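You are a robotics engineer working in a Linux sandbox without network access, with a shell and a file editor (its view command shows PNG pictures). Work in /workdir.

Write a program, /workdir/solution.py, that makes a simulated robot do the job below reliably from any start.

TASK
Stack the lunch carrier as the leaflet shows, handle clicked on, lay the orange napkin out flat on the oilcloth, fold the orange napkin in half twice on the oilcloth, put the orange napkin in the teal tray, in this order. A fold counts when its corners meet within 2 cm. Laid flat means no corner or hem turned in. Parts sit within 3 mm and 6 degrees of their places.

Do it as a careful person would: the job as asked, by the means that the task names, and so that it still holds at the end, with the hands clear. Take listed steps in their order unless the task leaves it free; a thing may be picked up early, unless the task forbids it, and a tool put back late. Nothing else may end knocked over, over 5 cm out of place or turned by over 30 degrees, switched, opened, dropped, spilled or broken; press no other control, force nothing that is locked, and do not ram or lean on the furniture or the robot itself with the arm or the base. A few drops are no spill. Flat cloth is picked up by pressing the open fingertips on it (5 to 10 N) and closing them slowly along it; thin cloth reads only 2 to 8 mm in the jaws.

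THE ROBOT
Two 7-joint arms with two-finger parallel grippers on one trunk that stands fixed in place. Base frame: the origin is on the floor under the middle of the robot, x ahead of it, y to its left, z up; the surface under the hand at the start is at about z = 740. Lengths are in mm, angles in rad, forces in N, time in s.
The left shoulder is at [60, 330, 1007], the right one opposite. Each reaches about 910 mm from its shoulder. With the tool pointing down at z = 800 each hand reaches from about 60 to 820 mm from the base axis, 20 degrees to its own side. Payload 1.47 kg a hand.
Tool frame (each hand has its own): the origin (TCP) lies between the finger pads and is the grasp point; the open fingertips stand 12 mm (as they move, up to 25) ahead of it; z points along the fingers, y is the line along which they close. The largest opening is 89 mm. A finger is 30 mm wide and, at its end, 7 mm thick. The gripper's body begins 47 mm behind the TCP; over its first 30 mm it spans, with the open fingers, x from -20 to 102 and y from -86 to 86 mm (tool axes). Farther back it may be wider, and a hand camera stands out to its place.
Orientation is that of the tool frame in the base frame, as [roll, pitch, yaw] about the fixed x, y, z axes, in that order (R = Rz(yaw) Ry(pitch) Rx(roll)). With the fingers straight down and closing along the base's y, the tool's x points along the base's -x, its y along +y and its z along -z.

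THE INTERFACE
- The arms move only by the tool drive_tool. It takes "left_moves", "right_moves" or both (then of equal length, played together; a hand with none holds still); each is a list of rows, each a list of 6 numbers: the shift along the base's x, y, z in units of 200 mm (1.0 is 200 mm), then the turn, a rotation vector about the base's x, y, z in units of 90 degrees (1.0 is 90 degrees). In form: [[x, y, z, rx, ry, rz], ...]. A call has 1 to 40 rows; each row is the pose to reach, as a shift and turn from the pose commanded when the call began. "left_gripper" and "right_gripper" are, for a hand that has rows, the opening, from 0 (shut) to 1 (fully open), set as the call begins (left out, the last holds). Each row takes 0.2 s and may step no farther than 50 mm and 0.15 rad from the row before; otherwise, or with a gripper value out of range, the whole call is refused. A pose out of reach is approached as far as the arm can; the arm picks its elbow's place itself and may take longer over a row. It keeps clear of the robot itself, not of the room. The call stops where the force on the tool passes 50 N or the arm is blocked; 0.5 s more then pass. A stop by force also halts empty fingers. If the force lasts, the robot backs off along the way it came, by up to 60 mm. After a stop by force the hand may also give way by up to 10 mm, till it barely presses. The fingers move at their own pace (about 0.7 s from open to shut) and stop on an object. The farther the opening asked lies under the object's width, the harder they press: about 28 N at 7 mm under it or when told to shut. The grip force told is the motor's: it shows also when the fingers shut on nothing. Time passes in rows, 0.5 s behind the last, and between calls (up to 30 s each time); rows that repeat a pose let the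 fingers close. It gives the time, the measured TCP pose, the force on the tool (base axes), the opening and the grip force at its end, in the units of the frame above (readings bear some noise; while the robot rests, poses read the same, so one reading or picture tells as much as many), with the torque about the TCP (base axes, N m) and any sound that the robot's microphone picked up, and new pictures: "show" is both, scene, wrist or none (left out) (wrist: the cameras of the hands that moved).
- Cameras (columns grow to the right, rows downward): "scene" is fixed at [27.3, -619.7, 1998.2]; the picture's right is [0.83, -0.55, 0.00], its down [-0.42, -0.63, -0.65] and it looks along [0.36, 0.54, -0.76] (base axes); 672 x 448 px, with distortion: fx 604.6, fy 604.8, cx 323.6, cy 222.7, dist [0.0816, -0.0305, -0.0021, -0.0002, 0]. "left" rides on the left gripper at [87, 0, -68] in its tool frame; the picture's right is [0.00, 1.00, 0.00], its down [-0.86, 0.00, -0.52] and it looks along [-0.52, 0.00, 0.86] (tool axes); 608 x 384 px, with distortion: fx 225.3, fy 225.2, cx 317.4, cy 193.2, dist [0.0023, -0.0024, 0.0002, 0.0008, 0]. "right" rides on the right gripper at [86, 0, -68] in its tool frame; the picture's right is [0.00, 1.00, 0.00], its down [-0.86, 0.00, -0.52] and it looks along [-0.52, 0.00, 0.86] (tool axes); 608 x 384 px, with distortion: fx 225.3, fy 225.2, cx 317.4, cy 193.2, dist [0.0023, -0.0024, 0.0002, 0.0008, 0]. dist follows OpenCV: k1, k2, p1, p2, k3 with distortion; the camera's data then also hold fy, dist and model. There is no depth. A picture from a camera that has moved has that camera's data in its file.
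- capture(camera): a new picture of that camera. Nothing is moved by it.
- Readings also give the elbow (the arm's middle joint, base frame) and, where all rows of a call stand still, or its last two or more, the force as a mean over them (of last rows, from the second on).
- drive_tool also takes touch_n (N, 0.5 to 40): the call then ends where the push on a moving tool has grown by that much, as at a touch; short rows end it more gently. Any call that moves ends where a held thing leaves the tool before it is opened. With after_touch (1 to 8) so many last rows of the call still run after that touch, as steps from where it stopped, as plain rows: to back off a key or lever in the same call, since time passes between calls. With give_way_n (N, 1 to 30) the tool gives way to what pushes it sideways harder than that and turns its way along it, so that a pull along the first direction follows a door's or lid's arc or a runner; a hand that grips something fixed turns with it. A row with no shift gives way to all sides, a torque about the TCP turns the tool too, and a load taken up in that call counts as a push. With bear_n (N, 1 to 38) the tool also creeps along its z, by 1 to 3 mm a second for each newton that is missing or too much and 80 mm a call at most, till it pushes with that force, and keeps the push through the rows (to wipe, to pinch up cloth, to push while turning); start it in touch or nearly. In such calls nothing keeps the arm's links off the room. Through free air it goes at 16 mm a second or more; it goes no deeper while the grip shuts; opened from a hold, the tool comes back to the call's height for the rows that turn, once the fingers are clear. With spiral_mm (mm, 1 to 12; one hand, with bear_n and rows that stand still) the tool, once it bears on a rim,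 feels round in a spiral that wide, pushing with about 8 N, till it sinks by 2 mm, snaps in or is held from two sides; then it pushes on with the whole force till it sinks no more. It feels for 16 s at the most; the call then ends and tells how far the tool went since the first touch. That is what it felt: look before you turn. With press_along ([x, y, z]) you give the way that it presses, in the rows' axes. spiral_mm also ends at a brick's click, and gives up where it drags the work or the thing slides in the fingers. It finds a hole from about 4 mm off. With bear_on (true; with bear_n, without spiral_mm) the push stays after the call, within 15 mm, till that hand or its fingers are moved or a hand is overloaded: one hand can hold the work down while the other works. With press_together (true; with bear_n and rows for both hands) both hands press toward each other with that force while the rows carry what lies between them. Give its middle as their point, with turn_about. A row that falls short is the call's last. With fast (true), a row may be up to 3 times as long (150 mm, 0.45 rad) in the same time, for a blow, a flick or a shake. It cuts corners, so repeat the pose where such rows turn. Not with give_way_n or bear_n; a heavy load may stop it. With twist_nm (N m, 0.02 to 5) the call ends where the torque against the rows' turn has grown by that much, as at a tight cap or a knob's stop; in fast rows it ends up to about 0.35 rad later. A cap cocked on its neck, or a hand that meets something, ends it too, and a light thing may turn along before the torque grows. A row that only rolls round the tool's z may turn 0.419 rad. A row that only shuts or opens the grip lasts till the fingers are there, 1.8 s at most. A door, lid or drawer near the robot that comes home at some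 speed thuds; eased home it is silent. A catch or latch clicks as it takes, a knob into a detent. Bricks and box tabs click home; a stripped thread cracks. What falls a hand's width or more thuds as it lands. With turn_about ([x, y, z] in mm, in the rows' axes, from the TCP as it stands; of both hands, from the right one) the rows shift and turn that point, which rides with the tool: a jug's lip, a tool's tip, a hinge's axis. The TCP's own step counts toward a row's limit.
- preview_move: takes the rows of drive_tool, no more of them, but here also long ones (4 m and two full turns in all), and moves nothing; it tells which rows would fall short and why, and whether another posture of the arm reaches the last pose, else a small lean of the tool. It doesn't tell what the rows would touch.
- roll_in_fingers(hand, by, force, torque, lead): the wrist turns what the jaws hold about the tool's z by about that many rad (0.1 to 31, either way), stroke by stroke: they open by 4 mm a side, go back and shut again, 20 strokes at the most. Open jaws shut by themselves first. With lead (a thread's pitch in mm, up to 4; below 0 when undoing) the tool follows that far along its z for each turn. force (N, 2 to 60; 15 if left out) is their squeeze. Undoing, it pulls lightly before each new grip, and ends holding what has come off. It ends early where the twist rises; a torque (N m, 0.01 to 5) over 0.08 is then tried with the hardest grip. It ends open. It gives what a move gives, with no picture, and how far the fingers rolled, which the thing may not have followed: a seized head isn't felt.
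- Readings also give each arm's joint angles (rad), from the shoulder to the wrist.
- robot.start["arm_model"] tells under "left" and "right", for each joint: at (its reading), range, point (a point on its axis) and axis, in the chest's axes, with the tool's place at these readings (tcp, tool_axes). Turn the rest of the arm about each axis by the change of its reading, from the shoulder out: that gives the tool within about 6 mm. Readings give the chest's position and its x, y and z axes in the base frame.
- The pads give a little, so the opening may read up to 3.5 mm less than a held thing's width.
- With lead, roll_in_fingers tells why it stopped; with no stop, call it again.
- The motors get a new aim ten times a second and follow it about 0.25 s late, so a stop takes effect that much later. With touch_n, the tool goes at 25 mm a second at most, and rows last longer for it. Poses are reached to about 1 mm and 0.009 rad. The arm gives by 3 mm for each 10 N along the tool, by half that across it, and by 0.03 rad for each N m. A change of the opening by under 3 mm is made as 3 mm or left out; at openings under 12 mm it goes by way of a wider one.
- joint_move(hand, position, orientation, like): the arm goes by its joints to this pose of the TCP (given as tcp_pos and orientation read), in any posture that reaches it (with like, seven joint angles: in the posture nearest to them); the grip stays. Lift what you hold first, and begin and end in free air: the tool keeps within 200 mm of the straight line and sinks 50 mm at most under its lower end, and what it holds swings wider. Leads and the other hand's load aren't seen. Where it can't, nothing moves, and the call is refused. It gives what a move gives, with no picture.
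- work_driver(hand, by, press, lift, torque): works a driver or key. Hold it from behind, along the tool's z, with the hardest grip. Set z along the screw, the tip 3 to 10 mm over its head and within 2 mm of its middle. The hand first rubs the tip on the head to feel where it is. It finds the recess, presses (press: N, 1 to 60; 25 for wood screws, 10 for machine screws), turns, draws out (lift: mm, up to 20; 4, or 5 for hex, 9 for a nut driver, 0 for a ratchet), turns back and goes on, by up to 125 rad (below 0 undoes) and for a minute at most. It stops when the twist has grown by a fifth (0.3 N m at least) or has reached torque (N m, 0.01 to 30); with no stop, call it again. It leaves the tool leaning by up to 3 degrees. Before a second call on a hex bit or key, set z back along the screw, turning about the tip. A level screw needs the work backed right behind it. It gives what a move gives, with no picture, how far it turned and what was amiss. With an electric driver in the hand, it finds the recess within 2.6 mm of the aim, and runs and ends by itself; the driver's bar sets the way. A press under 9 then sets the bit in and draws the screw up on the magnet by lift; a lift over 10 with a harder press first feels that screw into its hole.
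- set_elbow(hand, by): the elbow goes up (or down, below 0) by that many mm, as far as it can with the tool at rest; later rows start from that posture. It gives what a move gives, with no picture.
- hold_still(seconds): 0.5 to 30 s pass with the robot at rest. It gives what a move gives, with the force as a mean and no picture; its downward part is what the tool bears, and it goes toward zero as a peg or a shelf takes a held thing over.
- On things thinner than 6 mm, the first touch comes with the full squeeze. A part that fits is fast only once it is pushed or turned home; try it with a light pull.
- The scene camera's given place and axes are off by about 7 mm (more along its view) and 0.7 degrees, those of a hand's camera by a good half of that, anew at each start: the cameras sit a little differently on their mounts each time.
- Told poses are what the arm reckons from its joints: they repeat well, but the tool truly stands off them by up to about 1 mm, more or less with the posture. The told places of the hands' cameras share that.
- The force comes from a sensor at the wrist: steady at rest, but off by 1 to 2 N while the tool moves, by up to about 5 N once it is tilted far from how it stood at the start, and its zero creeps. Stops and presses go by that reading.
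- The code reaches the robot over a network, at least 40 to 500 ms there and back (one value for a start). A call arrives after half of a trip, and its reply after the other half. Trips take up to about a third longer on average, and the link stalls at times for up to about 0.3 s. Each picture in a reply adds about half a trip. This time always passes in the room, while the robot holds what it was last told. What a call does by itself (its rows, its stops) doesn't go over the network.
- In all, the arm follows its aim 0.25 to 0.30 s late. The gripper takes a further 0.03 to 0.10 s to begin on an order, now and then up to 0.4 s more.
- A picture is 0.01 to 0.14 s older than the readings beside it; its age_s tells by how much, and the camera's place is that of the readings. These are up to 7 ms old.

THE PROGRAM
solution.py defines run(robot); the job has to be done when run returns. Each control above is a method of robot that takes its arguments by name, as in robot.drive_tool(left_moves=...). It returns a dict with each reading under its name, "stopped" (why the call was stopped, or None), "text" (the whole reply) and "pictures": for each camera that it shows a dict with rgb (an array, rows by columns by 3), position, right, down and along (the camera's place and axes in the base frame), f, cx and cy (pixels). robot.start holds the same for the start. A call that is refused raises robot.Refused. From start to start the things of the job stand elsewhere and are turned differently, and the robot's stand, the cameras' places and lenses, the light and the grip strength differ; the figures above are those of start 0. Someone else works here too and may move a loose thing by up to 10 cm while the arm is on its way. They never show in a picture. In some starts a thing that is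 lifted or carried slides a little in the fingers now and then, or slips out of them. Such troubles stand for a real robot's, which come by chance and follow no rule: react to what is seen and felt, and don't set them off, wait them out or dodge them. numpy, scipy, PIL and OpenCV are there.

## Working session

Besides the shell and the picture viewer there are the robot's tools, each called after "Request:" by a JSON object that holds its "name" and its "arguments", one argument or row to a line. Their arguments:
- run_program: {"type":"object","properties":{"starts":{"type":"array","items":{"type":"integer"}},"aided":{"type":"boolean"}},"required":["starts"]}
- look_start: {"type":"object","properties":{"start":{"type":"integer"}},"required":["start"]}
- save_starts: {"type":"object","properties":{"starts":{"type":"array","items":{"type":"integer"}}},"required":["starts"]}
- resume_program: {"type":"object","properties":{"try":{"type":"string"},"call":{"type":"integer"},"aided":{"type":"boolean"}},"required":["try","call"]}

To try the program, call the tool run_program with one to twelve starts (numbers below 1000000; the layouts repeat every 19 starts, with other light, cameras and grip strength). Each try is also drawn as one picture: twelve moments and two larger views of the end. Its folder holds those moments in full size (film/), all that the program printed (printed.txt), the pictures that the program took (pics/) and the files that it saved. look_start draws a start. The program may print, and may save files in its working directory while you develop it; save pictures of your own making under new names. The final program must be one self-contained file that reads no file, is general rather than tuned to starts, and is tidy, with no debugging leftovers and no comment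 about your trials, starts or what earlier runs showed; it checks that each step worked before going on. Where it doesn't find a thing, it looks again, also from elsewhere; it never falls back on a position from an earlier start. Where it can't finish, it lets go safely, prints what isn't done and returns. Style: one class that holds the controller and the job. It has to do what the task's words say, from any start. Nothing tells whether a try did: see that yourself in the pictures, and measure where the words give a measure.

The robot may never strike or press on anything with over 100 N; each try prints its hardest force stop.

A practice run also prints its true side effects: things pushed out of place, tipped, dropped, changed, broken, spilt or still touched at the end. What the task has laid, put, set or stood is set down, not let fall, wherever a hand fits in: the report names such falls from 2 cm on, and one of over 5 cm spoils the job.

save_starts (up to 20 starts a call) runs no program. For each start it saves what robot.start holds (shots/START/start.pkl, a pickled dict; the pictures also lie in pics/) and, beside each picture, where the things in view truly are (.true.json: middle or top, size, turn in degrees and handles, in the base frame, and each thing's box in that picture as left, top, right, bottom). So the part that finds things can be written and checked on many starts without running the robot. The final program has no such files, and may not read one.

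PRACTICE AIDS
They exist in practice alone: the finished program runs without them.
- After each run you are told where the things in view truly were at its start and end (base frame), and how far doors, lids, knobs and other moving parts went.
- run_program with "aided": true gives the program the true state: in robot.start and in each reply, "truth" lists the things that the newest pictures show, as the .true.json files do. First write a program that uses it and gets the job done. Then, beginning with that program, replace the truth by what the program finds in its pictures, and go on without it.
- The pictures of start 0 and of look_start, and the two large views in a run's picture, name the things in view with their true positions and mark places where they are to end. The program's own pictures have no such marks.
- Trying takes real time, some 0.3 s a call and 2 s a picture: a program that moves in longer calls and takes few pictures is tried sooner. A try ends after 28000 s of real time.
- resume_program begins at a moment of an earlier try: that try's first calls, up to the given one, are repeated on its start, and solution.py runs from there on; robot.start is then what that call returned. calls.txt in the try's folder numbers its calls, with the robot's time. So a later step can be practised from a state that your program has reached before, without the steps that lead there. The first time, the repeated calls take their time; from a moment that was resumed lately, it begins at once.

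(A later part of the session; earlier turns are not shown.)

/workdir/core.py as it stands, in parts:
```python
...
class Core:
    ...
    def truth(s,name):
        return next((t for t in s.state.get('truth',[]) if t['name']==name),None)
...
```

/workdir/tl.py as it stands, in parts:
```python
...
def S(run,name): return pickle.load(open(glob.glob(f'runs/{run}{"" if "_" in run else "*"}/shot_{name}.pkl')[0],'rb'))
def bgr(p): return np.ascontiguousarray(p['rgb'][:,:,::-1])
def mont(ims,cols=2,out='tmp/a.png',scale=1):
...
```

```bash
cd /workdir && cat src/20_camera.py && cat build.py off.py tl.py
```

```text
    # ---------------------------------------------------------------- pictures

    def make_view(self, hand, picture):
        left, _, right = np.linalg.svd(np.column_stack([picture["right"], picture["down"], picture["along"]]))
        told = vec(*picture["position"]), left @ right
        view = SimpleNamespace(
            hand=hand, told=told, pose=nudged(told, self.mount[hand]), tool=self.pose(hand), gap=self.gap(hand),
            image=cv2.GaussianBlur(picture["rgb"].astype(np.float32), (0, 0), 0.7), dist=vec(*picture["dist"]),
            matrix=np.array([[picture["f"], 0, picture["cx"]], [0, picture["fy"], picture["cy"]], [0, 0, 1.0]]))
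        view.free = self.beside_fingers(view)
        return view

    def look(self, hand):
        return self.make_view(hand, self.robot.capture(camera=hand)["pictures"][hand])

    @staticmethod
    def camera_at(place, rotation):
        """Tool pose that puts the hand's camera at a place."""
        return place - rotation @ CAMERA_PLACE, rotation

    def camera_on(self, target, distance, rotation):
        """Tool pose from which the hand's camera looks at a target."""
        return self.camera_at(target - distance * rotation @ CAMERA_ALONG, rotation)

    @staticmethod
    def project(view, points):
        q = (points - view.pose[0]) @ view.pose[1]
        x, y = (np.clip(q[..., k] / np.maximum(q[..., 2], 1e-3), -2.5, 2.5) for k in (0, 1))
        k1, k2, p1, p2 = view.dist[:4]
        r2 = x * x + y * y
        radial = 1 + k1 * r2 + k2 * r2 * r2
        bent = np.stack([x * radial + 2 * p1 * x * y + p2 * (r2 + 2 * x * x),
                         y * radial + 2 * p2 * x * y + p1 * (r2 + 2 * y * y)], -1)
        return bent * np.diag(view.matrix)[:2] + view.matrix[:2, 2]

    @staticmethod
    def rays(view, pixels):
        flat = cv2.undistortPoints(np.asarray(pixels, float).reshape(-1, 1, 2), view.matrix, view.dist)[:, 0]
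        return unit(np.column_stack([flat, np.ones(len(flat))]) @ view.pose[1].T)

    def on_level(self, view, pixels, z):
        rays = self.rays(view, pixels)
        return view.pose[0] + rays * ((z - view.pose[0][2]) / np.minimum(rays[:, 2:], -1e-3))

    @staticmethod
    def pick(image, pixels):
        """Values of an image at pixels of any array shape; zero outside it."""
        flat = pixels.reshape(-1, 2).astype(np.float32)
        padded = np.pad(flat, ((0, -len(flat) % 256), (0, 0))).reshape(-1, 256, 2)
        values = cv2.remap(image, padded, None, cv2.INTER_LINEAR).reshape(-1, *image.shape[2:])
        return values[:len(flat)].reshape(*pixels.shape[:-1], *image.shape[2:])

    def colours(self, view, points):
        """The colours seen toward points, and which of these are in the picture and clear of the fingers."""
        pixels = self.project(view, points)
        return self.pick(view.image, pixels), self.pick(view.free, pixels) > 0.99

    def gripper_boxes(self, gap):
        """Rough boxes round the fingers and their links, as (x, y, z) ranges in the tool frame."""
        tip, inner = self.tip_length(gap), gap / 2
        boxes = [((-45, 45), (-55, 55), (-240, -88))]
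        for side in (1, -1):
            boxes += [((-16, 16), (side * inner, side * (inner + 8)), (tip - 22, tip)),
                      ((-16, 16), (side * inner, side * (inner + 14)), (tip - 45, tip - 22)),
                      ((-20, 20), (side * (inner - 4), side * (inner + 24)), (tip - 62, tip - 45)),
                      ((-20, 20), (0, side * (inner + 42)), (-88, tip - 62))]
        return boxes

    def beside_fingers(self, view):
        """Mask of the part of a hand's picture that its own gripper leaves free."""
        free = np.ones(view.image.shape[:2], np.uint8)
        for box in self.gripper_boxes(view.gap)[1:] + [((-37, 37), (-40, 40), (-80, -76))]:
            corners = self.project(view, apply(view.tool, box_corners(*box)))
            cv2.fillConvexPoly(free, cv2.convexHull(corners.astype(np.int32)), 0)
        free[-30:] = 0
        return cv2.erode(free, np.ones((7, 7), np.uint8), borderValue=0).astype(np.float32)

    @staticmethod
    def tints(colours):
        """Log ratios of red and of blue to green, and log brightness."""
        log = np.log(colours + 8)
        return log[..., 0] - log[..., 1], log[..., 2] - log[..., 1], log[..., 1]

    # ---------------------------------------------------------------- the oilcloth, and the cameras' mounts

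    def yellow(self, colours):
        red, blue, light = self.tints(colours)
        return (red > -0.12) & (red < 0.26) & (blue < -0.55 - red) & (light > 4.0)

    def find_dots(self, view):
        """Centres of the oilcloth's dots in a picture."""
        ground = cv2.medianBlur(view.image.astype(np.uint8), 13).astype(np.float32)
        red, blue, _ = self.tints(ground)
        inside = ndimage.binary_erosion((abs(red - 0.07) < 0.22) & (blue < -0.4) & (view.free > 0), iterations=6)
        rise = view.image[..., 2] - ground[..., 2]
        dots = []
        for v, u in zip(*np.nonzero(inside & (rise > 12) & (rise == ndimage.maximum_filter(rise, 9)))):
            patch = rise[v - 6:v + 7, u - 6:u + 7] - 0.4 * rise[v, u]
            labels = ndimage.label(patch > 0)[0]
            blob = labels == labels[6, 6]
            if blob[1:-1, 1:-1].sum() == blob.sum():
                dots.append(vec(u - 6, v - 6) + ndimage.center_of_mass(blob * patch)[::-1])
        return np.array(dots)

    def camera_from_dots(self, view):
        """The camera's pose in the frame of the dot lattice, and the cells of the dots; None if they are too few."""
        dots = self.find_dots(view)
        if len(dots) < 20:
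            return None
        spots = self.on_level(view, dots, TABLE)
        links = (spots[:, None] - spots[None]).reshape(-1, 3)
        links = links[abs(norm(links) - DOT_PITCH.mean()) < 5]
        angle = np.degrees(np.angle(np.sum((links[:, 0] + 1j * links[:, 1]) ** 4))) / 4
        results = []
        for yaw in (angle, angle + 90):
            seed = spots[np.argmin(norm(spots - np.median(spots, 0)))]
            trial = SimpleNamespace(**vars(view))
            trial.pose = chain(inverse((seed, turn(UP, yaw))), view.pose)
            for radius, tolerance in ((100, 9), (150, 6), (400, 5), (400, 1.5)):
                flat = self.on_level(trial, dots, 0)[:, :2]
                cells = np.round(flat / DOT_PITCH)
                good = (norm(flat) < radius) & (norm(flat - cells * DOT_PITCH) < tolerance)
                if good.sum() < 8:
                    break
                points, start = np.column_stack([cells * DOT_PITCH, 0 * cells[:, 0]])[good], trial.pose

                def misfit(change):
                    trial.pose = nudged(start, change)
                    return (self.project(trial, points) - dots[good]).ravel()

                fit = least_squares(misfit, np.zeros(6), loss="cauchy", f_scale=0.4, x_scale="jac")
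                trial.pose = nudged(start, fit.x)
            else:
                results.append((np.median(abs(fit.fun)) * len(dots) / good.sum(), good.sum(), trial.pose, cells[good]))
        best = min(results, key=lambda result: result[0], default=None)
        return best[2:] if best and best[0] < 0.4 and best[1] >= 18 else None

    def solve_mounts(self, sightings):
        """Fit both cameras' mounting errors and the oilcloth's pose to (view, camera pose on the lattice, cells)."""
        def lattice(view, seen, mount):
            return chain(nudged(view.told, mount), inverse(seen))

        def mounts(x):
            return {LEFT: x[:6], RIGHT: x[6:12]}

        def misfit(x):
            errors = [x[:12] / np.tile([10, 10, 10, 0.03, 0.03, 0.03], 2)]
            for view, seen, _ in sightings:
                eye = nudged(view.told, mounts(x)[view.hand])
                tilt = Rotation.from_matrix(turn(UP, -x[14]) @ eye[1] @ seen[1].T)
                half_turn = turn(UP, 180 * round(tilt.magnitude() / np.pi))
                offset = turn(UP, -x[14]) @ (eye[0] - vec(x[12], x[13], TABLE)) - half_turn @ seen[0]
                errors += [np.r_[wrap(offset[:2], DOT_PITCH), offset[2]] / 0.6,
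                           (tilt * Rotation.from_matrix(half_turn)).as_rotvec() / 0.001]
            return np.concatenate(errors)

        first = lattice(*sightings[0][:2], np.zeros(6))
        x = np.r_[np.zeros(12), first[0][:2], wrap(heading(first[1][:, 0]), 180)]
        x = least_squares(misfit, x, loss="soft_l1", f_scale=2, x_scale="jac").x
        self.mount = mounts(x)
        frame = vec(x[12], x[13], TABLE), turn(UP, x[14])
        cells = np.vstack([
            np.round(apply(chain(inverse(frame), lattice(view, seen, self.mount[view.hand])),
                           np.column_stack([own * DOT_PITCH, 0 * own[:, 0]]))[:, :2] / DOT_PITCH)
            for view, seen, own in sightings])
        middle = [max(range(-8, 9), key=lambda k: np.sum(abs(column - k) <= 4)) for column in cells.T]
        self.oilcloth = apply(frame, np.r_[middle * DOT_PITCH, 0]), frame[1]

import glob,sys
s=''.join(open(f).read() for f in sorted(glob.glob('src/*.py')))
open('job.py','w').write(s)
if len(sys.argv)>1: s+='\n'+open('dev.py').read()+open(sys.argv[1]).read()
open('solution.py','w').write(s)
from tl import *
import subprocess,types,glob as G
open('job.py','w').write(''.join(open(f).read() for f in sorted(G.glob('src/*.py'))))
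from job import *
np.set_printoptions(precision=2,suppress=True,linewidth=170)
def J(): return LunchJob(types.SimpleNamespace(start={}))
def VW(j,s,h):
    j.state.update(s['state']); return j.make_view(h,s['pic'])
def img(v): return np.ascontiguousarray(v.image[:,:,::-1]).clip(0,255).astype(np.uint8)
def calib(run):
    j=J(); si=[]
    for n in 'calL0 calL1 calL2 calR0 calR1 calR2 survey car red yel'.split():
        v=VW(j,S(run,n),LEFT if 'L' in n else RIGHT); r=j.camera_from_dots(v)
        if r: si.append((v,*r))
    j.solve_mounts(si); j.si=si; return j
import pickle,cv2,numpy as np,glob,json,os
def S(run,name): return pickle.load(open(glob.glob(f'runs/{run}{"" if "_" in run else "*"}/shot_{name}.pkl')[0],'rb'))
def bgr(p): return np.ascontiguousarray(p['rgb'][:,:,::-1])
def mont(ims,cols=2,out='tmp/a.png',scale=1):
    ims=list(ims)
    h=max(i.shape[0] for i in ims); w=max(i.shape[1] for i in ims)
    ims=[cv2.copyMakeBorder(i if i.ndim==3 else cv2.cvtColor(i,cv2.COLOR_GRAY2BGR),0,h-i.shape[0],0,w-i.shape[1],cv2.BORDER_CONSTANT) for i in ims]
    while len(ims)%cols: ims.append(np.zeros_like(ims[0]))
    m=np.vstack([np.hstack(ims[i:i+cols]) for i in range(0,len(ims),cols)])
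    if scale!=1: m=cv2.resize(m,None,fx=scale,fy=scale,interpolation=cv2.INTER_CUBIC if scale>1 else cv2.INTER_AREA)
    cv2.imwrite(out,m)
```

```bash
cd /workdir && cat core.py | head -150; cat exp.py; cat geo.py meas.py
```

```text
import numpy as np, cv2, pickle, time
from scipy.spatial.transform import Rotation as Rot
np.set_printoptions(precision=1,suppress=True,linewidth=160)
DOWN = np.diag([-1.,1,-1]); UP=np.array([0,0,1.]); CAM=np.array([86.5,0,-68.]); ALONG=np.array([-.518,0,.855])
def vec(*a): return np.array(a,float)
def unit(v): return np.asarray(v,float)/np.linalg.norm(v)
def turn(axis,deg): return Rot.from_rotvec(unit(axis)*np.radians(deg)).as_matrix()
def ori(yaw=0,pitch=0,roll=0): return turn(UP,yaw)@turn([0,1,0],pitch)@turn([1,0,0],roll)@DOWN
def frame(z,x):
    z=unit(z); y=unit(np.cross(z,x)); return np.array([np.cross(y,z),y,z]).T
class Core:
    def __init__(s,robot):
        s.robot=robot; s.state=dict(robot.start); s.n=0
    def note(s,r):
        s.state.update(r); return r
    def pose(s,h):
        return np.array(s.state[h+'_tcp_pos'],float), Rot.from_euler('xyz',s.state[h+'_orientation']).as_matrix()
    def split(s,h,R):
        z=R[:,2]; ax=np.cross(-UP,z); n=np.linalg.norm(ax)
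        lean=ax/max(n,1e-9)*np.arctan2(n,-z[2])
        F=Rot.from_rotvec(-lean).as_matrix()@R@DOWN
        a=np.arctan2(F[1,0],F[0,0]); lo=np.radians(-15 if h=='right' else -345)
        return np.r_[lean[:2],(a-lo)%(2*np.pi)+lo]
    def join(s,a):
        return Rot.from_rotvec([a[0],a[1],0]).as_matrix()@Rot.from_rotvec([0,0,a[2]]).as_matrix()@DOWN
    def path(s,goals,step=45,astep=0.13):
        """goals: hand -> list of (p,R)"""
        cur={h:s.pose(h) for h in goals}; out={h:[] for h in goals}
        for k in range(len(next(iter(goals.values())))):
            seg={};n=1
            for h in goals:
                p,R=goals[h][k]; p0,R0=cur[h]; p=p0 if p is None else np.array(p,float); R=R0 if R is None else R
                a0,a1=s.split(h,R0),s.split(h,R); seg[h]=(p0,p,a0,a1); cur[h]=(p,R)
                n=max(n,np.linalg.norm(p-p0)/step,(np.linalg.norm(a1[:2]-a0[:2])+abs(a1[2]-a0[2]))/astep)
            n=int(np.ceil(n-1e-6))
            for h,(p0,p,a0,a1) in seg.items():
                out[h]+=[(p0+(p-p0)*t,s.join(a0+(a1-a0)*t)) for t in np.arange(1,n+1)/n]
        return out
    def play(s,tracks,grips=None,**kw):
        n=len(next(iter(tracks.values()))); i=0; base={h:s.pose(h) for h in tracks}
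        while i<n:
            j=min(n,i+40); rows={}
            for h,t in tracks.items():
                p0,R0=base[h]
                rows[h]=[np.r_[(p-p0)/200,Rot.from_matrix(R@R0.T).as_rotvec()/(np.pi/2)] for p,R in t[i:j]]
                far=[k for k,r in enumerate(rows[h]) if np.linalg.norm(r[3:])>1.6]
                if far: j=i+far[0]
            a={h+'_moves':[r.tolist() for r in rows[h][:j-i]] for h in tracks}
            for h,g in (grips or {}).items(): a[h+'_gripper']=float(np.clip(g/89.,0,1))
            if j<n: r=s.note(s.robot.drive_tool(**a,**{k:v for k,v in kw.items() if k!='show'}))
            else: r=s.note(s.robot.drive_tool(**a,**kw))
            if r['stopped']: print('  stop:',r['stopped']); break
            base={h:t[j-1] for h,t in tracks.items()}; i=j
        return r
    def move(s,h,p=None,R=None,grip=None,step=45,hold=0,via=(),**kw):
        t=s.path({h:list(via)+[(p,R)]},step); t[h]+=t[h][-1:]*hold
        r=s.play(t,None if grip is None else {h:grip},**kw)
        if p is not None and not r['stopped'] and np.linalg.norm(s.pose(h)[0]-p)>4: print('  short',h,p,s.pose(h)[0],s.state[h+'_joint angles'])
        return r
    def both(s,left,right,grips=None,step=45,hold=0,**kw):
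        t=s.path(dict(left=left,right=right),step)
        for h in t: t[h]+=t[h][-1:]*hold
        r=s.play(t,grips,**kw)
        for h in t:
            if not r['stopped'] and np.linalg.norm(s.pose(h)[0]-t[h][-1][0])>4: print('  short',h,t[h][-1][0],s.pose(h)[0],s.state[h+'_joint angles'])
        return r
    def grip(s,h,g,n=1,**kw):
        return s.note(s.robot.drive_tool(**{h+'_moves':[[0]*6]*n,h+'_gripper':g/89.},**kw))
    def shot(s,c,name=None):
        r=s.note(s.robot.capture(camera=c)); p=r['pictures'][c]
        pickle.dump(dict(pic=p,state={k:v for k,v in s.state.items() if k not in('pictures','text')},keys=list(r)),open(f'shot_{name or s.n}.pkl','wb')); s.n+=1
        return p
    def truth(s,name):
        return next((t for t in s.state.get('truth',[]) if t['name']==name),None)
    def aim(s,target,dist,R):
        return np.array(target,float)-R@(ALONG*dist+CAM),R
    def tell(s,h,tag=''):
        t=s.state; print(tag,h,'t',t['time_s'],'p',t[h+'_tcp_pos'],'F',t[h+'_ft_force'],'gap',t[h+'_finger_gap'],'gf',t[h+'_finger_force'])
    def ext(s,g): return np.sqrt(55**2-(g/2-9)**2)-30
    def pinch(s,h,xy,yaw,g=40,force=6,z=740,steps=(30,20,12,0)):
        R=ori(yaw); e=s.ext(g)
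        s.move(h,[xy[0],xy[1],z+e+14],R,grip=g,via=[([xy[0],xy[1],z+e+70],R)])
        s.move(h,[xy[0],xy[1],z+e-6],R,touch_n=3); s.tell(h,'touch')
        s.grip(h,g,3,bear_n=force); s.tell(h,'bear')
        for k in steps:
            if k<g: s.grip(h,k,2,bear_n=force)
        s.tell(h,'shut')
    def rep(s,tag,cam='scene'):
        s.shot(cam,tag+cam[0]); t=s.truth('orange napkin'); print(tag,t and (t['own_corners'],t['lies_open'],t['top_z'])); return t
def run(robot):
    b=Core(robot); L,R='left','right'
    o=vec(*b.truth('oilcloth')['top'])
    T={t['name']:t for t in b.state['truth']}
    def look(h,name):
        b.shot(h,name); T.update({t['name']:t for t in b.state['truth']})
    def cam(p,Rm): return np.array(p)-Rm@CAM,Rm
    b.both([b.aim(o+[-30,20,0],320,ori(-60,10))],[cam([580,o[1]-390,1130],ori(180,20))],grips=dict(left=0,right=0),hold=1)
    look(L,'calL0'); look(R,'survey')
    b.move(L,*b.aim(o+[-10,20,0],320,ori(-150,20)),hold=1); look(L,'calL1')
    b.move(L,*b.aim(o+[-30,20,0],320,ori(-240,20)),hold=1); look(L,'calL2')
    b.move(L,*cam([470,o[1]+270,1100],ori(-180,20)),hold=1); look(L,'nap')
    for i,(yaw,pit) in enumerate([(120,0),(190,20),(260,25)]):
        b.move(R,*b.aim([470,min(o[1]-80,200),740],370,ori(yaw,pit)),hold=1); look(R,f'calR{i}')
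    for n,name,yaw in [('lunch carrier','car',90),('red lunch pot','red',90),('carrier lid','lid',120),('yellow lunch pot','yel',180),('carrier handle','han',180),('lunch spoon','spo',180)]:
        c=T[n]['centre']; Rm=ori(yaw); p=vec(c[0],c[1],985)-Rm[:,0]*40
        b.move(R,p,Rm,hold=1); look(R,name)
    c=T['carrier handle']['centre']
    b.move(R,[c[0]-10,c[1]-30,860],ori(180),hold=1); look(R,'low')
    pickle.dump(T,open('truth.pkl','wb'))
from tl import *
from scipy.spatial.transform import Rotation as Rot
from scipy.optimize import least_squares
from scipy import ndimage as ndi
np.set_printoptions(precision=2,suppress=True,linewidth=160)
class V:
    def __init__(s,pic,corr=None):
        s.pic=pic; s.rgb=pic['rgb']; s.K=np.array([[pic['f'],0,pic['cx']],[0,pic['fy'],pic['cy']],[0,0,1]]); s.d=np.array(pic['dist'],float)
        R=np.array([pic['right'],pic['down'],pic['along']],float).T
        u,_,vt=np.linalg.svd(R); s.R0=u@vt; s.p0=np.array(pic['position'],float); s.set(np.zeros(6) if corr is None else corr)
    def set(s,c):
        s.R=s.R0@Rot.from_rotvec(c[3:]).as_matrix(); s.p=s.p0+s.R0@c[:3]
    def proj(s,X):
        q=(np.asarray(X,float)-s.p)@s.R; x=q[...,0]/q[...,2]; y=q[...,1]/q[...,2]; r2=x*x+y*y; k1,k2,p1,p2,_=s.d
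        f=1+k1*r2+k2*r2*r2
        return np.stack([(x*f+2*p1*x*y+p2*(r2+2*x*x))*s.K[0,0]+s.K[0,2],(y*f+p1*(r2+2*y*y)+2*p2*x*y)*s.K[1,1]+s.K[1,2]],-1)
    def ray(s,uv):
        n=cv2.undistortPoints(np.asarray(uv,float).reshape(-1,1,2),s.K,s.d).reshape(-1,2)
        return np.c_[n,np.ones(len(n))]@s.R.T
    def plane(s,uv,z=740):
        r=s.ray(uv); return s.p+r*((z-s.p[2])/r[:,2])[:,None]
    def top(s,x0,x1,y0,y1,z=740,res=1.):
        X,Y=np.meshgrid(np.arange(x1,x0,-res),np.arange(y1,y0,-res),indexing='ij')
        uv=s.proj(np.stack([X,Y,np.full_like(X,z)],-1)).astype(np.float32)
        return cv2.remap(bgr(s.pic),uv[...,0],uv[...,1],cv2.INTER_CUBIC)
def dots(v):
    im=v.rgb.astype(np.float32); b=cv2.GaussianBlur(im[...,2],(0,0),0.7)
    bg=cv2.medianBlur(v.rgb,13).astype(np.float32)
    yel=(bg[...,1]>0.72*bg[...,0])&(bg[...,2]<0.62*bg[...,1])&(bg[...,0]>0.85*bg[...,1])&(bg[...,1]>60)
    yel=ndi.binary_erosion(yel,iterations=3)
    t=b-bg[...,2]
    pk=(t==ndi.maximum_filter(t,9))&(t>14)&yel
    out=[]
    for y,x in zip(*np.nonzero(pk)):
        if min(x,y)<7 or x>600 or y>376: continue
        w=t[y-6:y+7,x-6:x+7]; l,_=ndi.label(w>0.35*t[y,x]); m=l==l[6,6]
        if m[0].any() or m[-1].any() or m[:,0].any() or m[:,-1].any(): continue
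        c=ndi.center_of_mass(m*(w-0.35*t[y,x])); out.append((x-6+c[1],y-6+c[0]))
    return np.array(out)
from geo import *
corr=np.r_[-0.7,-2.3,9.7,np.radians([0.66,0.04,0.1])]
def ring(c,r,z,n=90):
    a=np.linspace(0,2*np.pi,n); return np.c_[c[0]+r*np.cos(a),c[1]+r*np.sin(a),np.full(n,z)]
def crop(v,curves,centre,half,k):
    u=v.proj(centre); x0,y0=int(u[0])-half,int(u[1])-half
    im=cv2.copyMakeBorder(bgr(v.pic),200,200,200,200,0)[y0+200:y0+200+2*half,x0+200:x0+200+2*half]
    im=cv2.resize(im,None,fx=k,fy=k,interpolation=cv2.INTER_CUBIC)
    for c in curves:
        q=(v.proj(c)-[x0,y0]+.5)*k-.5
        for p in q: cv2.circle(im,(int(round(p[0])),int(round(p[1]))),0,(0,255,0),-1)
    return im
def rot(c,yaw,P):
    a=np.radians(yaw); P=np.array(P,float); return np.c_[c[0]+P[:,0]*np.cos(a)-P[:,1]*np.sin(a),c[1]+P[:,0]*np.sin(a)+P[:,1]*np.cos(a),P[:,2]]
def seg(a,b,n=20): return np.linspace(a,b,n)
def pot(c,yaw,ze=786):
    cs=[ring(c,55.5,793),ring(c,51.5,793),ring(c,54,740),ring(c,51,770)]
    for s in (1,-1):
        cs.append(rot(c,yaw,ring((0,s*68),4.5,ze,24)))
        cs.append(rot(c,yaw,np.vstack([seg((-11,s*54,ze),(-11,s*79,ze)),seg((11,s*54,ze),(11,s*79,ze)),seg((-11,s*79,ze),(11,s*79,ze))])))
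    return cs
if __name__=='__main__':
    vs={n:V(S('003',n)['pic'],corr) for n in 'rod0 rod1 rod2 pot0 pot1 pot2 sock handle'.split()}
    c=(562,28); y=-3
    car=pot(c,y,760)+[rot(c,y,ring((-80,0),9,785,30)),rot(c,y,ring((-80,0),7,785,30))]+[rot(c,y,ring((0,s*68),3,931,12)) for s in (1,-1)]
    red=pot((378,47),-2)
    mont([crop(vs['pot0'],red,[378,47,790],128,2.5),crop(vs['pot1'],red,[378,47,780],80,4),crop(vs['rod0'],car,[550,28,820],128,2.5),crop(vs['sock'],car,[540,0,780],160,2)])
```

```bash
cd /workdir && cat > t2.py <<'E'
from off import *
mont([bgr(S(f'007_start{k}',n)['pic']) for k in (4,8,28) for n in ('survey','car','red')],3)
E
python t2.py; python - <<'E'
import pickle
t=pickle.load(open('/workdir/runs/007_start8/truth.pkl','rb'))
print(t)
E
```

```text
{'lunch carrier': {'name': 'lunch carrier', 'centre': [598.0, -80.0, 835.0], 'size': [158.0, 145.0, 191.0], 'yaw': -90.0, 'tilt': 0, 'foot_top_z': [740.0, 931.0]}, 'red lunch pot': {'name': 'red lunch pot', 'centre': [438.0, -41.0, 767.0], 'size': [158.0, 111.0, 54.0], 'yaw': -100.0, 'tilt': 0, 'foot_top_z': [740.0, 794.0]}, 'yellow lunch pot': {'name': 'yellow lunch pot', 'centre': [746.0, -82.0, 767.0], 'size': [158.0, 111.0, 54.0], 'yaw': -87.0, 'tilt': 0, 'foot_top_z': [740.0, 794.0]}, 'carrier lid': {'name': 'carrier lid', 'centre': [520.0, -232.0, 754.0], 'size': [112.0, 112.0, 29.0], 'yaw': -90.0, 'tilt': 0, 'foot_top_z': [740.0, 769.0]}, 'lunch spoon': {'name': 'lunch spoon', 'centre': [756.0, -267.0, 746.0], 'size': [32.0, 12.0, 151.0], 'yaw': 91.0, 'tilt': 90, 'foot_top_z': [737.0, 755.0]}, 'carrier handle': {'name': 'carrier handle', 'centre': [741.0, -201.0, 755.0], 'size': [154.0, 18.0, 30.0], 'yaw': 4.0, 'tilt': 0, 'foot_top_z': [740.0, 770.0]}, 'orange napkin': {'name': 'orange napkin',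 'centre': [519.0, 525.0, 762.0], 'corners': [[454.0, 483.0, 767.0], [561.0, 433.0, 741.0], [577.0, 544.0, 753.0], [448.0, 609.0, 754.0]], 'top_z': 796.0, 'own_corners': [[570.0, 533.0, 740.0], [561.0, 433.0, 741.0], [574.0, 520.0, 788.0], [448.0, 609.0, 754.0]], 'lies_open': 0.18}, 'oilcloth': {'name': 'oilcloth', 'top': [590.0, 220.0, 740.0], 'size': [380.0, 400.0], 'yaw': -90.0}, 'lunch tray': {'name': 'lunch tray', 'top': [740.0, 540.0, 744.0], 'size': [212.0, 212.0], 'yaw': -90.0}, 'white stave': {'name': 'white stave', 'centre': [664.0, -445.0, 814.0], 'size': [47.0, 11.0, 132.0], 'yaw': -90.0, 'tilt': 0, 'foot_top_z': [748.0, 880.0]}, 'blue stave': {'name': 'blue stave', 'centre': [618.0, -445.0, 814.0], 'size': [47.0, 11.0, 132.0], 'yaw': -90.0, 'tilt': 0, 'foot_top_z': [748.0, 880.0]}, 'tension hoop': {'name': 'tension hoop', 'centre': [494.0, -433.0, 748.0], 'size': [204.0, 196.0, 16.0], 'yaw': -60.0, 'tilt': 0, 'foot_top_z': [740.0, 756.0]}, 'red stave': {'name': 'red stave', 'centre': [710.0, -445.0, 814.0], 'size': [47.0, 11.0, 132.0], 'yaw': -90.0, 'tilt': 0, 'foot_top_z': [748.0, 880.0]}, 'teal tray': {'name': 'teal tray', 'centre': [740.0, 540.0, 755.0], 'size': [220.0, 220.0, 30.0], 'yaw': -90.0, 'tilt': 0, 'foot_top_z': [740.0, 770.0]}, 'leaflet': {'name': 'leaflet', 'centre': [975.0, -189.0, 873.0], 'size': [420.0, 193.0, 265.0], 'yaw': -84.0, 'tilt': 0, 'foot_top_z': [740.0, 1005.0]}, 'stave board': {'name': 'stave board', 'centre': [665.0, -445.0, 750.0], 'size': [230.0, 130.0, 20.0], 'yaw': -90.0, 'tilt': 0, 'foot_top_z': [740.0, 760.0]}}
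```

View /workdir/tmp/a.png

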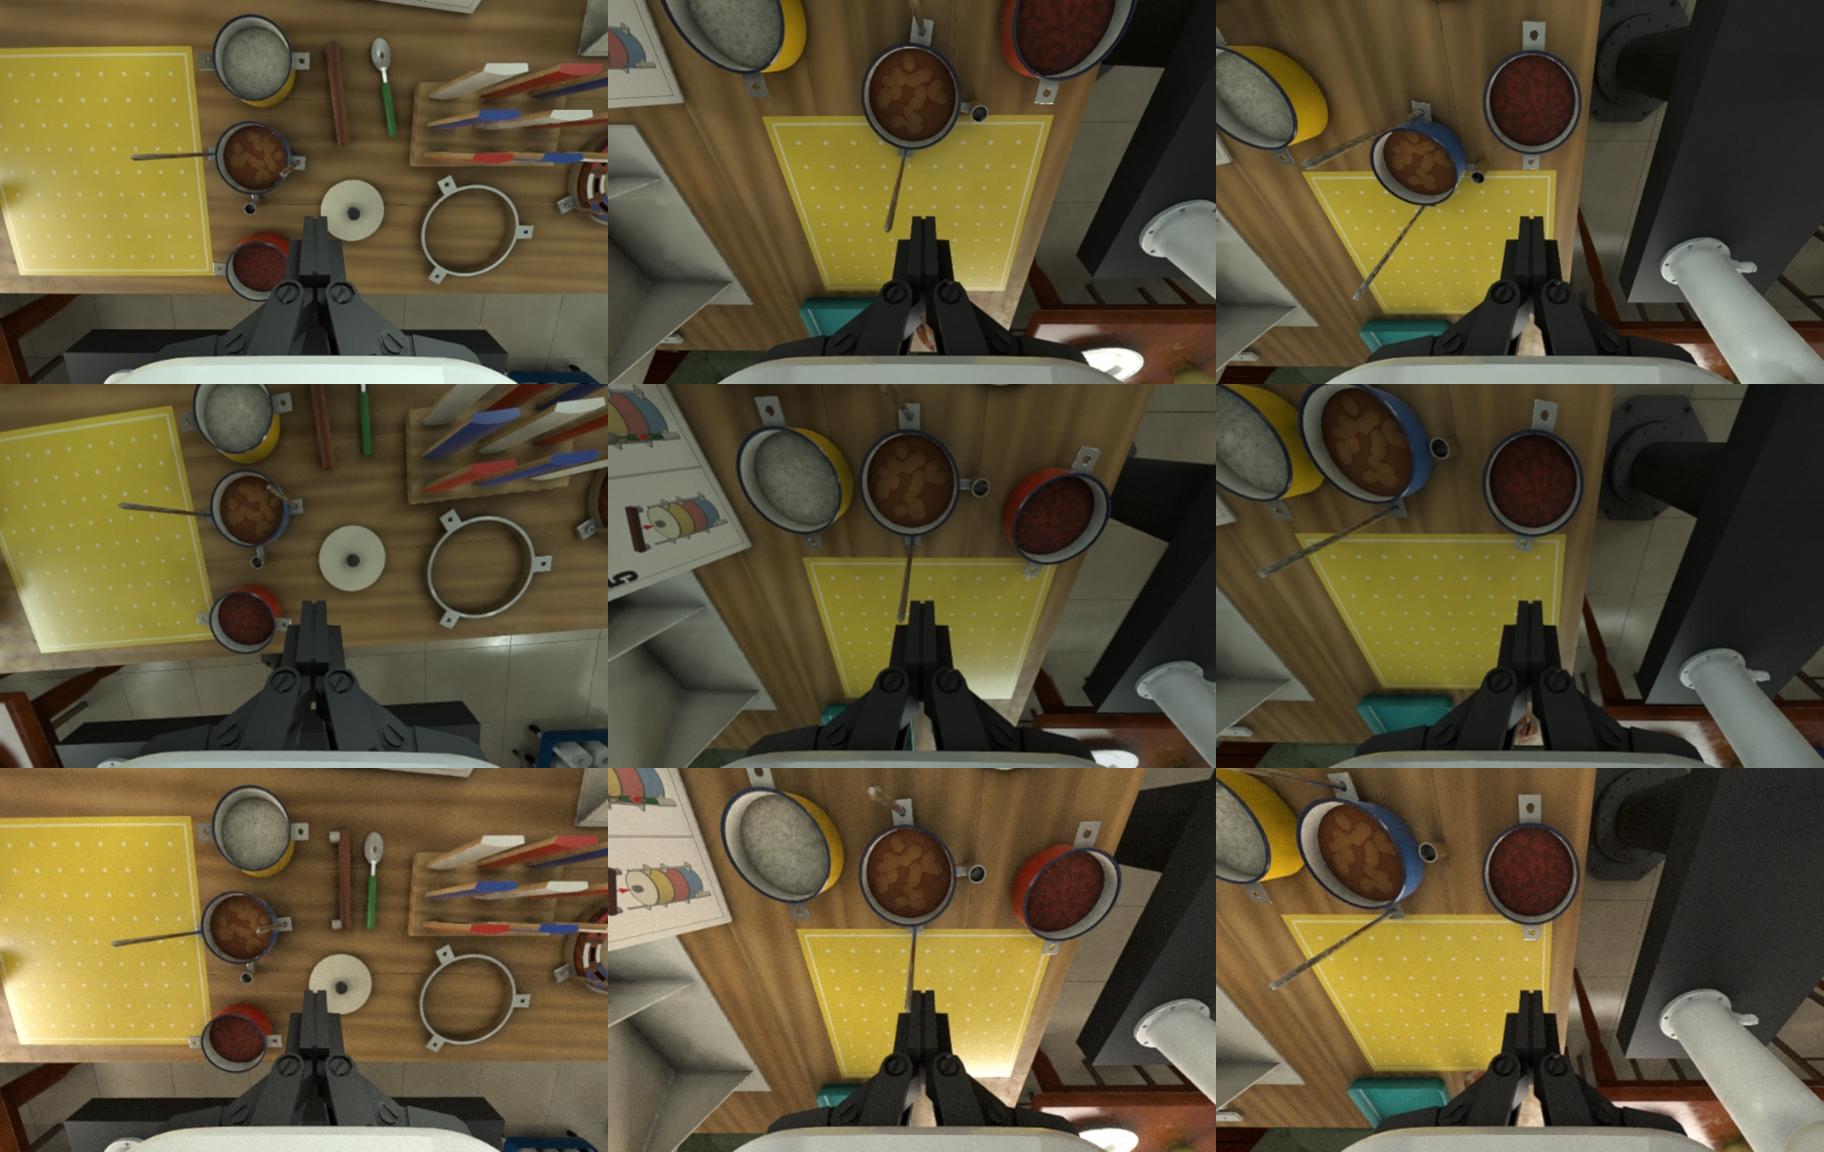

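```bash
cd /workdir && cat > t2.py <<'E'
from tl import *
for k in range(19):
    T={}
    for f in glob.glob(f'shots/{k}/pics/*.true.json'):
        d=json.load(open(f)); d=d if isinstance(d,list) else d.get('things',d)
        for t in d: T[t['name']]=t
    def s(n):
        t=T.get(n)
        if not t: return '-'
        c=t.get('centre',t.get('top')); return f"({c[0]:.0f},{c[1]:.0f},{t.get('yaw',0):.0f},{t.get('tilt',0)})"
    print(k,*[n[:3]+s(n) for n in ('oilcloth','lunch carrier','red lunch pot','yellow lunch pot','carrier lid','carrier handle','lunch spoon','blue stave')])
mont([bgr(S('003','leaf')['pic'])],1,scale=2.5)
E
python t2.py
```

```text
0 oil(540,270,-90,0) lun(547,21,-1,0) red(388,-11,-90,0) yel(702,-30,-90,0) car(474,-176,-88,0) car(666,-143,-5,0) lun(685,-219,101,90) blu(614,-317,-90,0)
1 oil(540,320,-90,0) lun(545,29,-93,0) red(378,47,-92,0) yel(700,17,-92,0) car(470,-132,-90,0) car(658,-104,-3,0) lun(680,-181,93,90) blu(660,-423,-90,0)
2 oil(540,320,-90,0) lun(544,35,-94,0) red(380,101,-84,0) yel(699,37,-87,0) car(480,-124,-91,0) car(698,-118,1,0) lun(637,-163,90,90) blu(568,-345,-90,0)
3 oil(540,320,-90,0) lun(553,26,-94,0) red(391,54,-91,0) yel(702,20,-90,0) car(470,-132,-90,0) car(678,-116,4,0) lun(637,-163,90,90) blu(660,-423,-90,0)
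4 oil(540,320,-90,0) lun(547,31,-96,0) red(376,29,-92,0) yel(702,20,-90,0) car(470,-132,-90,0) car(659,-102,8,0) lun(673,-181,102,90) blu(660,-423,-90,0)
5 oil(540,320,-90,0) lun(548,20,-90,0) red(392,101,-98,0) yel(695,65,-90,0) car(470,-132,-90,0) car(673,-96,-2,0) lun(659,-163,90,90) blu(660,-423,-90,0)
6 oil(540,270,-90,0) lun(548,-13,-88,0) red(391,-13,-91,0) yel(700,-21,-85,0) car(385,-178,-93,0) car(663,-146,8,0) lun(677,-214,94,90) blu(614,-317,-90,0)
7 oil(540,220,-90,0) lun(548,-80,-90,0) red(391,-10,99,0) yel(702,-80,-90,0) car(469,-231,-90,0) car(668,-197,-8,0) lun(638,-263,90,90) blu(614,-367,-90,0)
8 oil(590,220,-90,0) lun(598,-80,-90,0) red(438,-41,-100,0) yel(746,-82,-87,0) car(520,-232,-90,0) car(741,-201,4,0) lun(756,-267,91,90) blu(664,-367,-90,0)
9 oil(540,320,-90,0) lun(548,49,-85,0) red(372,70,-89,0) yel(702,20,-90,0) car(461,-113,-85,0) car(638,-110,2,90) lun(637,-163,90,90) blu(568,-345,-90,0)
10 oil(540,320,-90,0) lun(556,26,-88,0) red(402,69,-87,0) yel(702,20,-90,0) car(396,-104,-73,0) car(681,-115,-2,0) lun(614,-163,90,90) blu(660,-423,-90,0)
11 oil(540,220,-90,0) lun(548,-38,-93,0) red(373,-11,96,0) yel(702,-75,-89,0) car(393,-210,-178,0) car(645,-206,-12,0) lun(638,-263,90,90) blu(614,-367,-90,0)
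12 oil(540,320,-90,0) lun(551,23,91,0) red(391,30,-99,0) yel(702,20,-90,0) car(470,-132,-90,0) car(621,-107,-9,90) lun(699,-185,99,90) blu(614,-267,-90,0)
13 oil(540,270,-90,0) lun(549,4,-94,0) red(385,-23,-93,0) yel(701,-44,-90,0) car(470,-182,-90,0) car(658,-164,-175,90) lun(637,-213,90,90) blu-
14 oil(540,320,-90,0) lun(544,36,-88,0) red(371,106,73,0) yel(700,39,-86,0) car(470,-132,-90,0) car(619,-108,-4,90) lun(683,-166,89,90) blu(660,-423,-90,0)
15 oil(540,220,-90,0) lun(548,-80,-90,0) red(359,-23,-129,0) yel(696,-57,-90,0) car(470,-232,-90,0) car(646,-196,-3,0) lun(692,-247,87,90) blu(568,-445,-90,0)
16 oil(540,220,-90,0) lun(555,-4,92,0) red(381,-71,-93,0) yel(702,-80,-90,0) car(482,-228,-93,0) car(681,-189,-4,0) lun(655,-247,93,90) blu-
17 oil(540,270,-90,0) lun(548,-30,-90,0) red(389,-2,-97,0) yel(697,-9,-89,0) car(470,-182,-90,0) car(630,-146,175,90) lun(637,-213,90,90) blu(660,-473,-90,0)
18 oil(540,320,-90,0) lun(553,35,-86,0) red(384,33,97,0) yel(702,20,-90,0) car(470,-132,-90,0) car(676,-97,2,0) lun(687,-188,90,90) blu(660,-423,-90,0)
```

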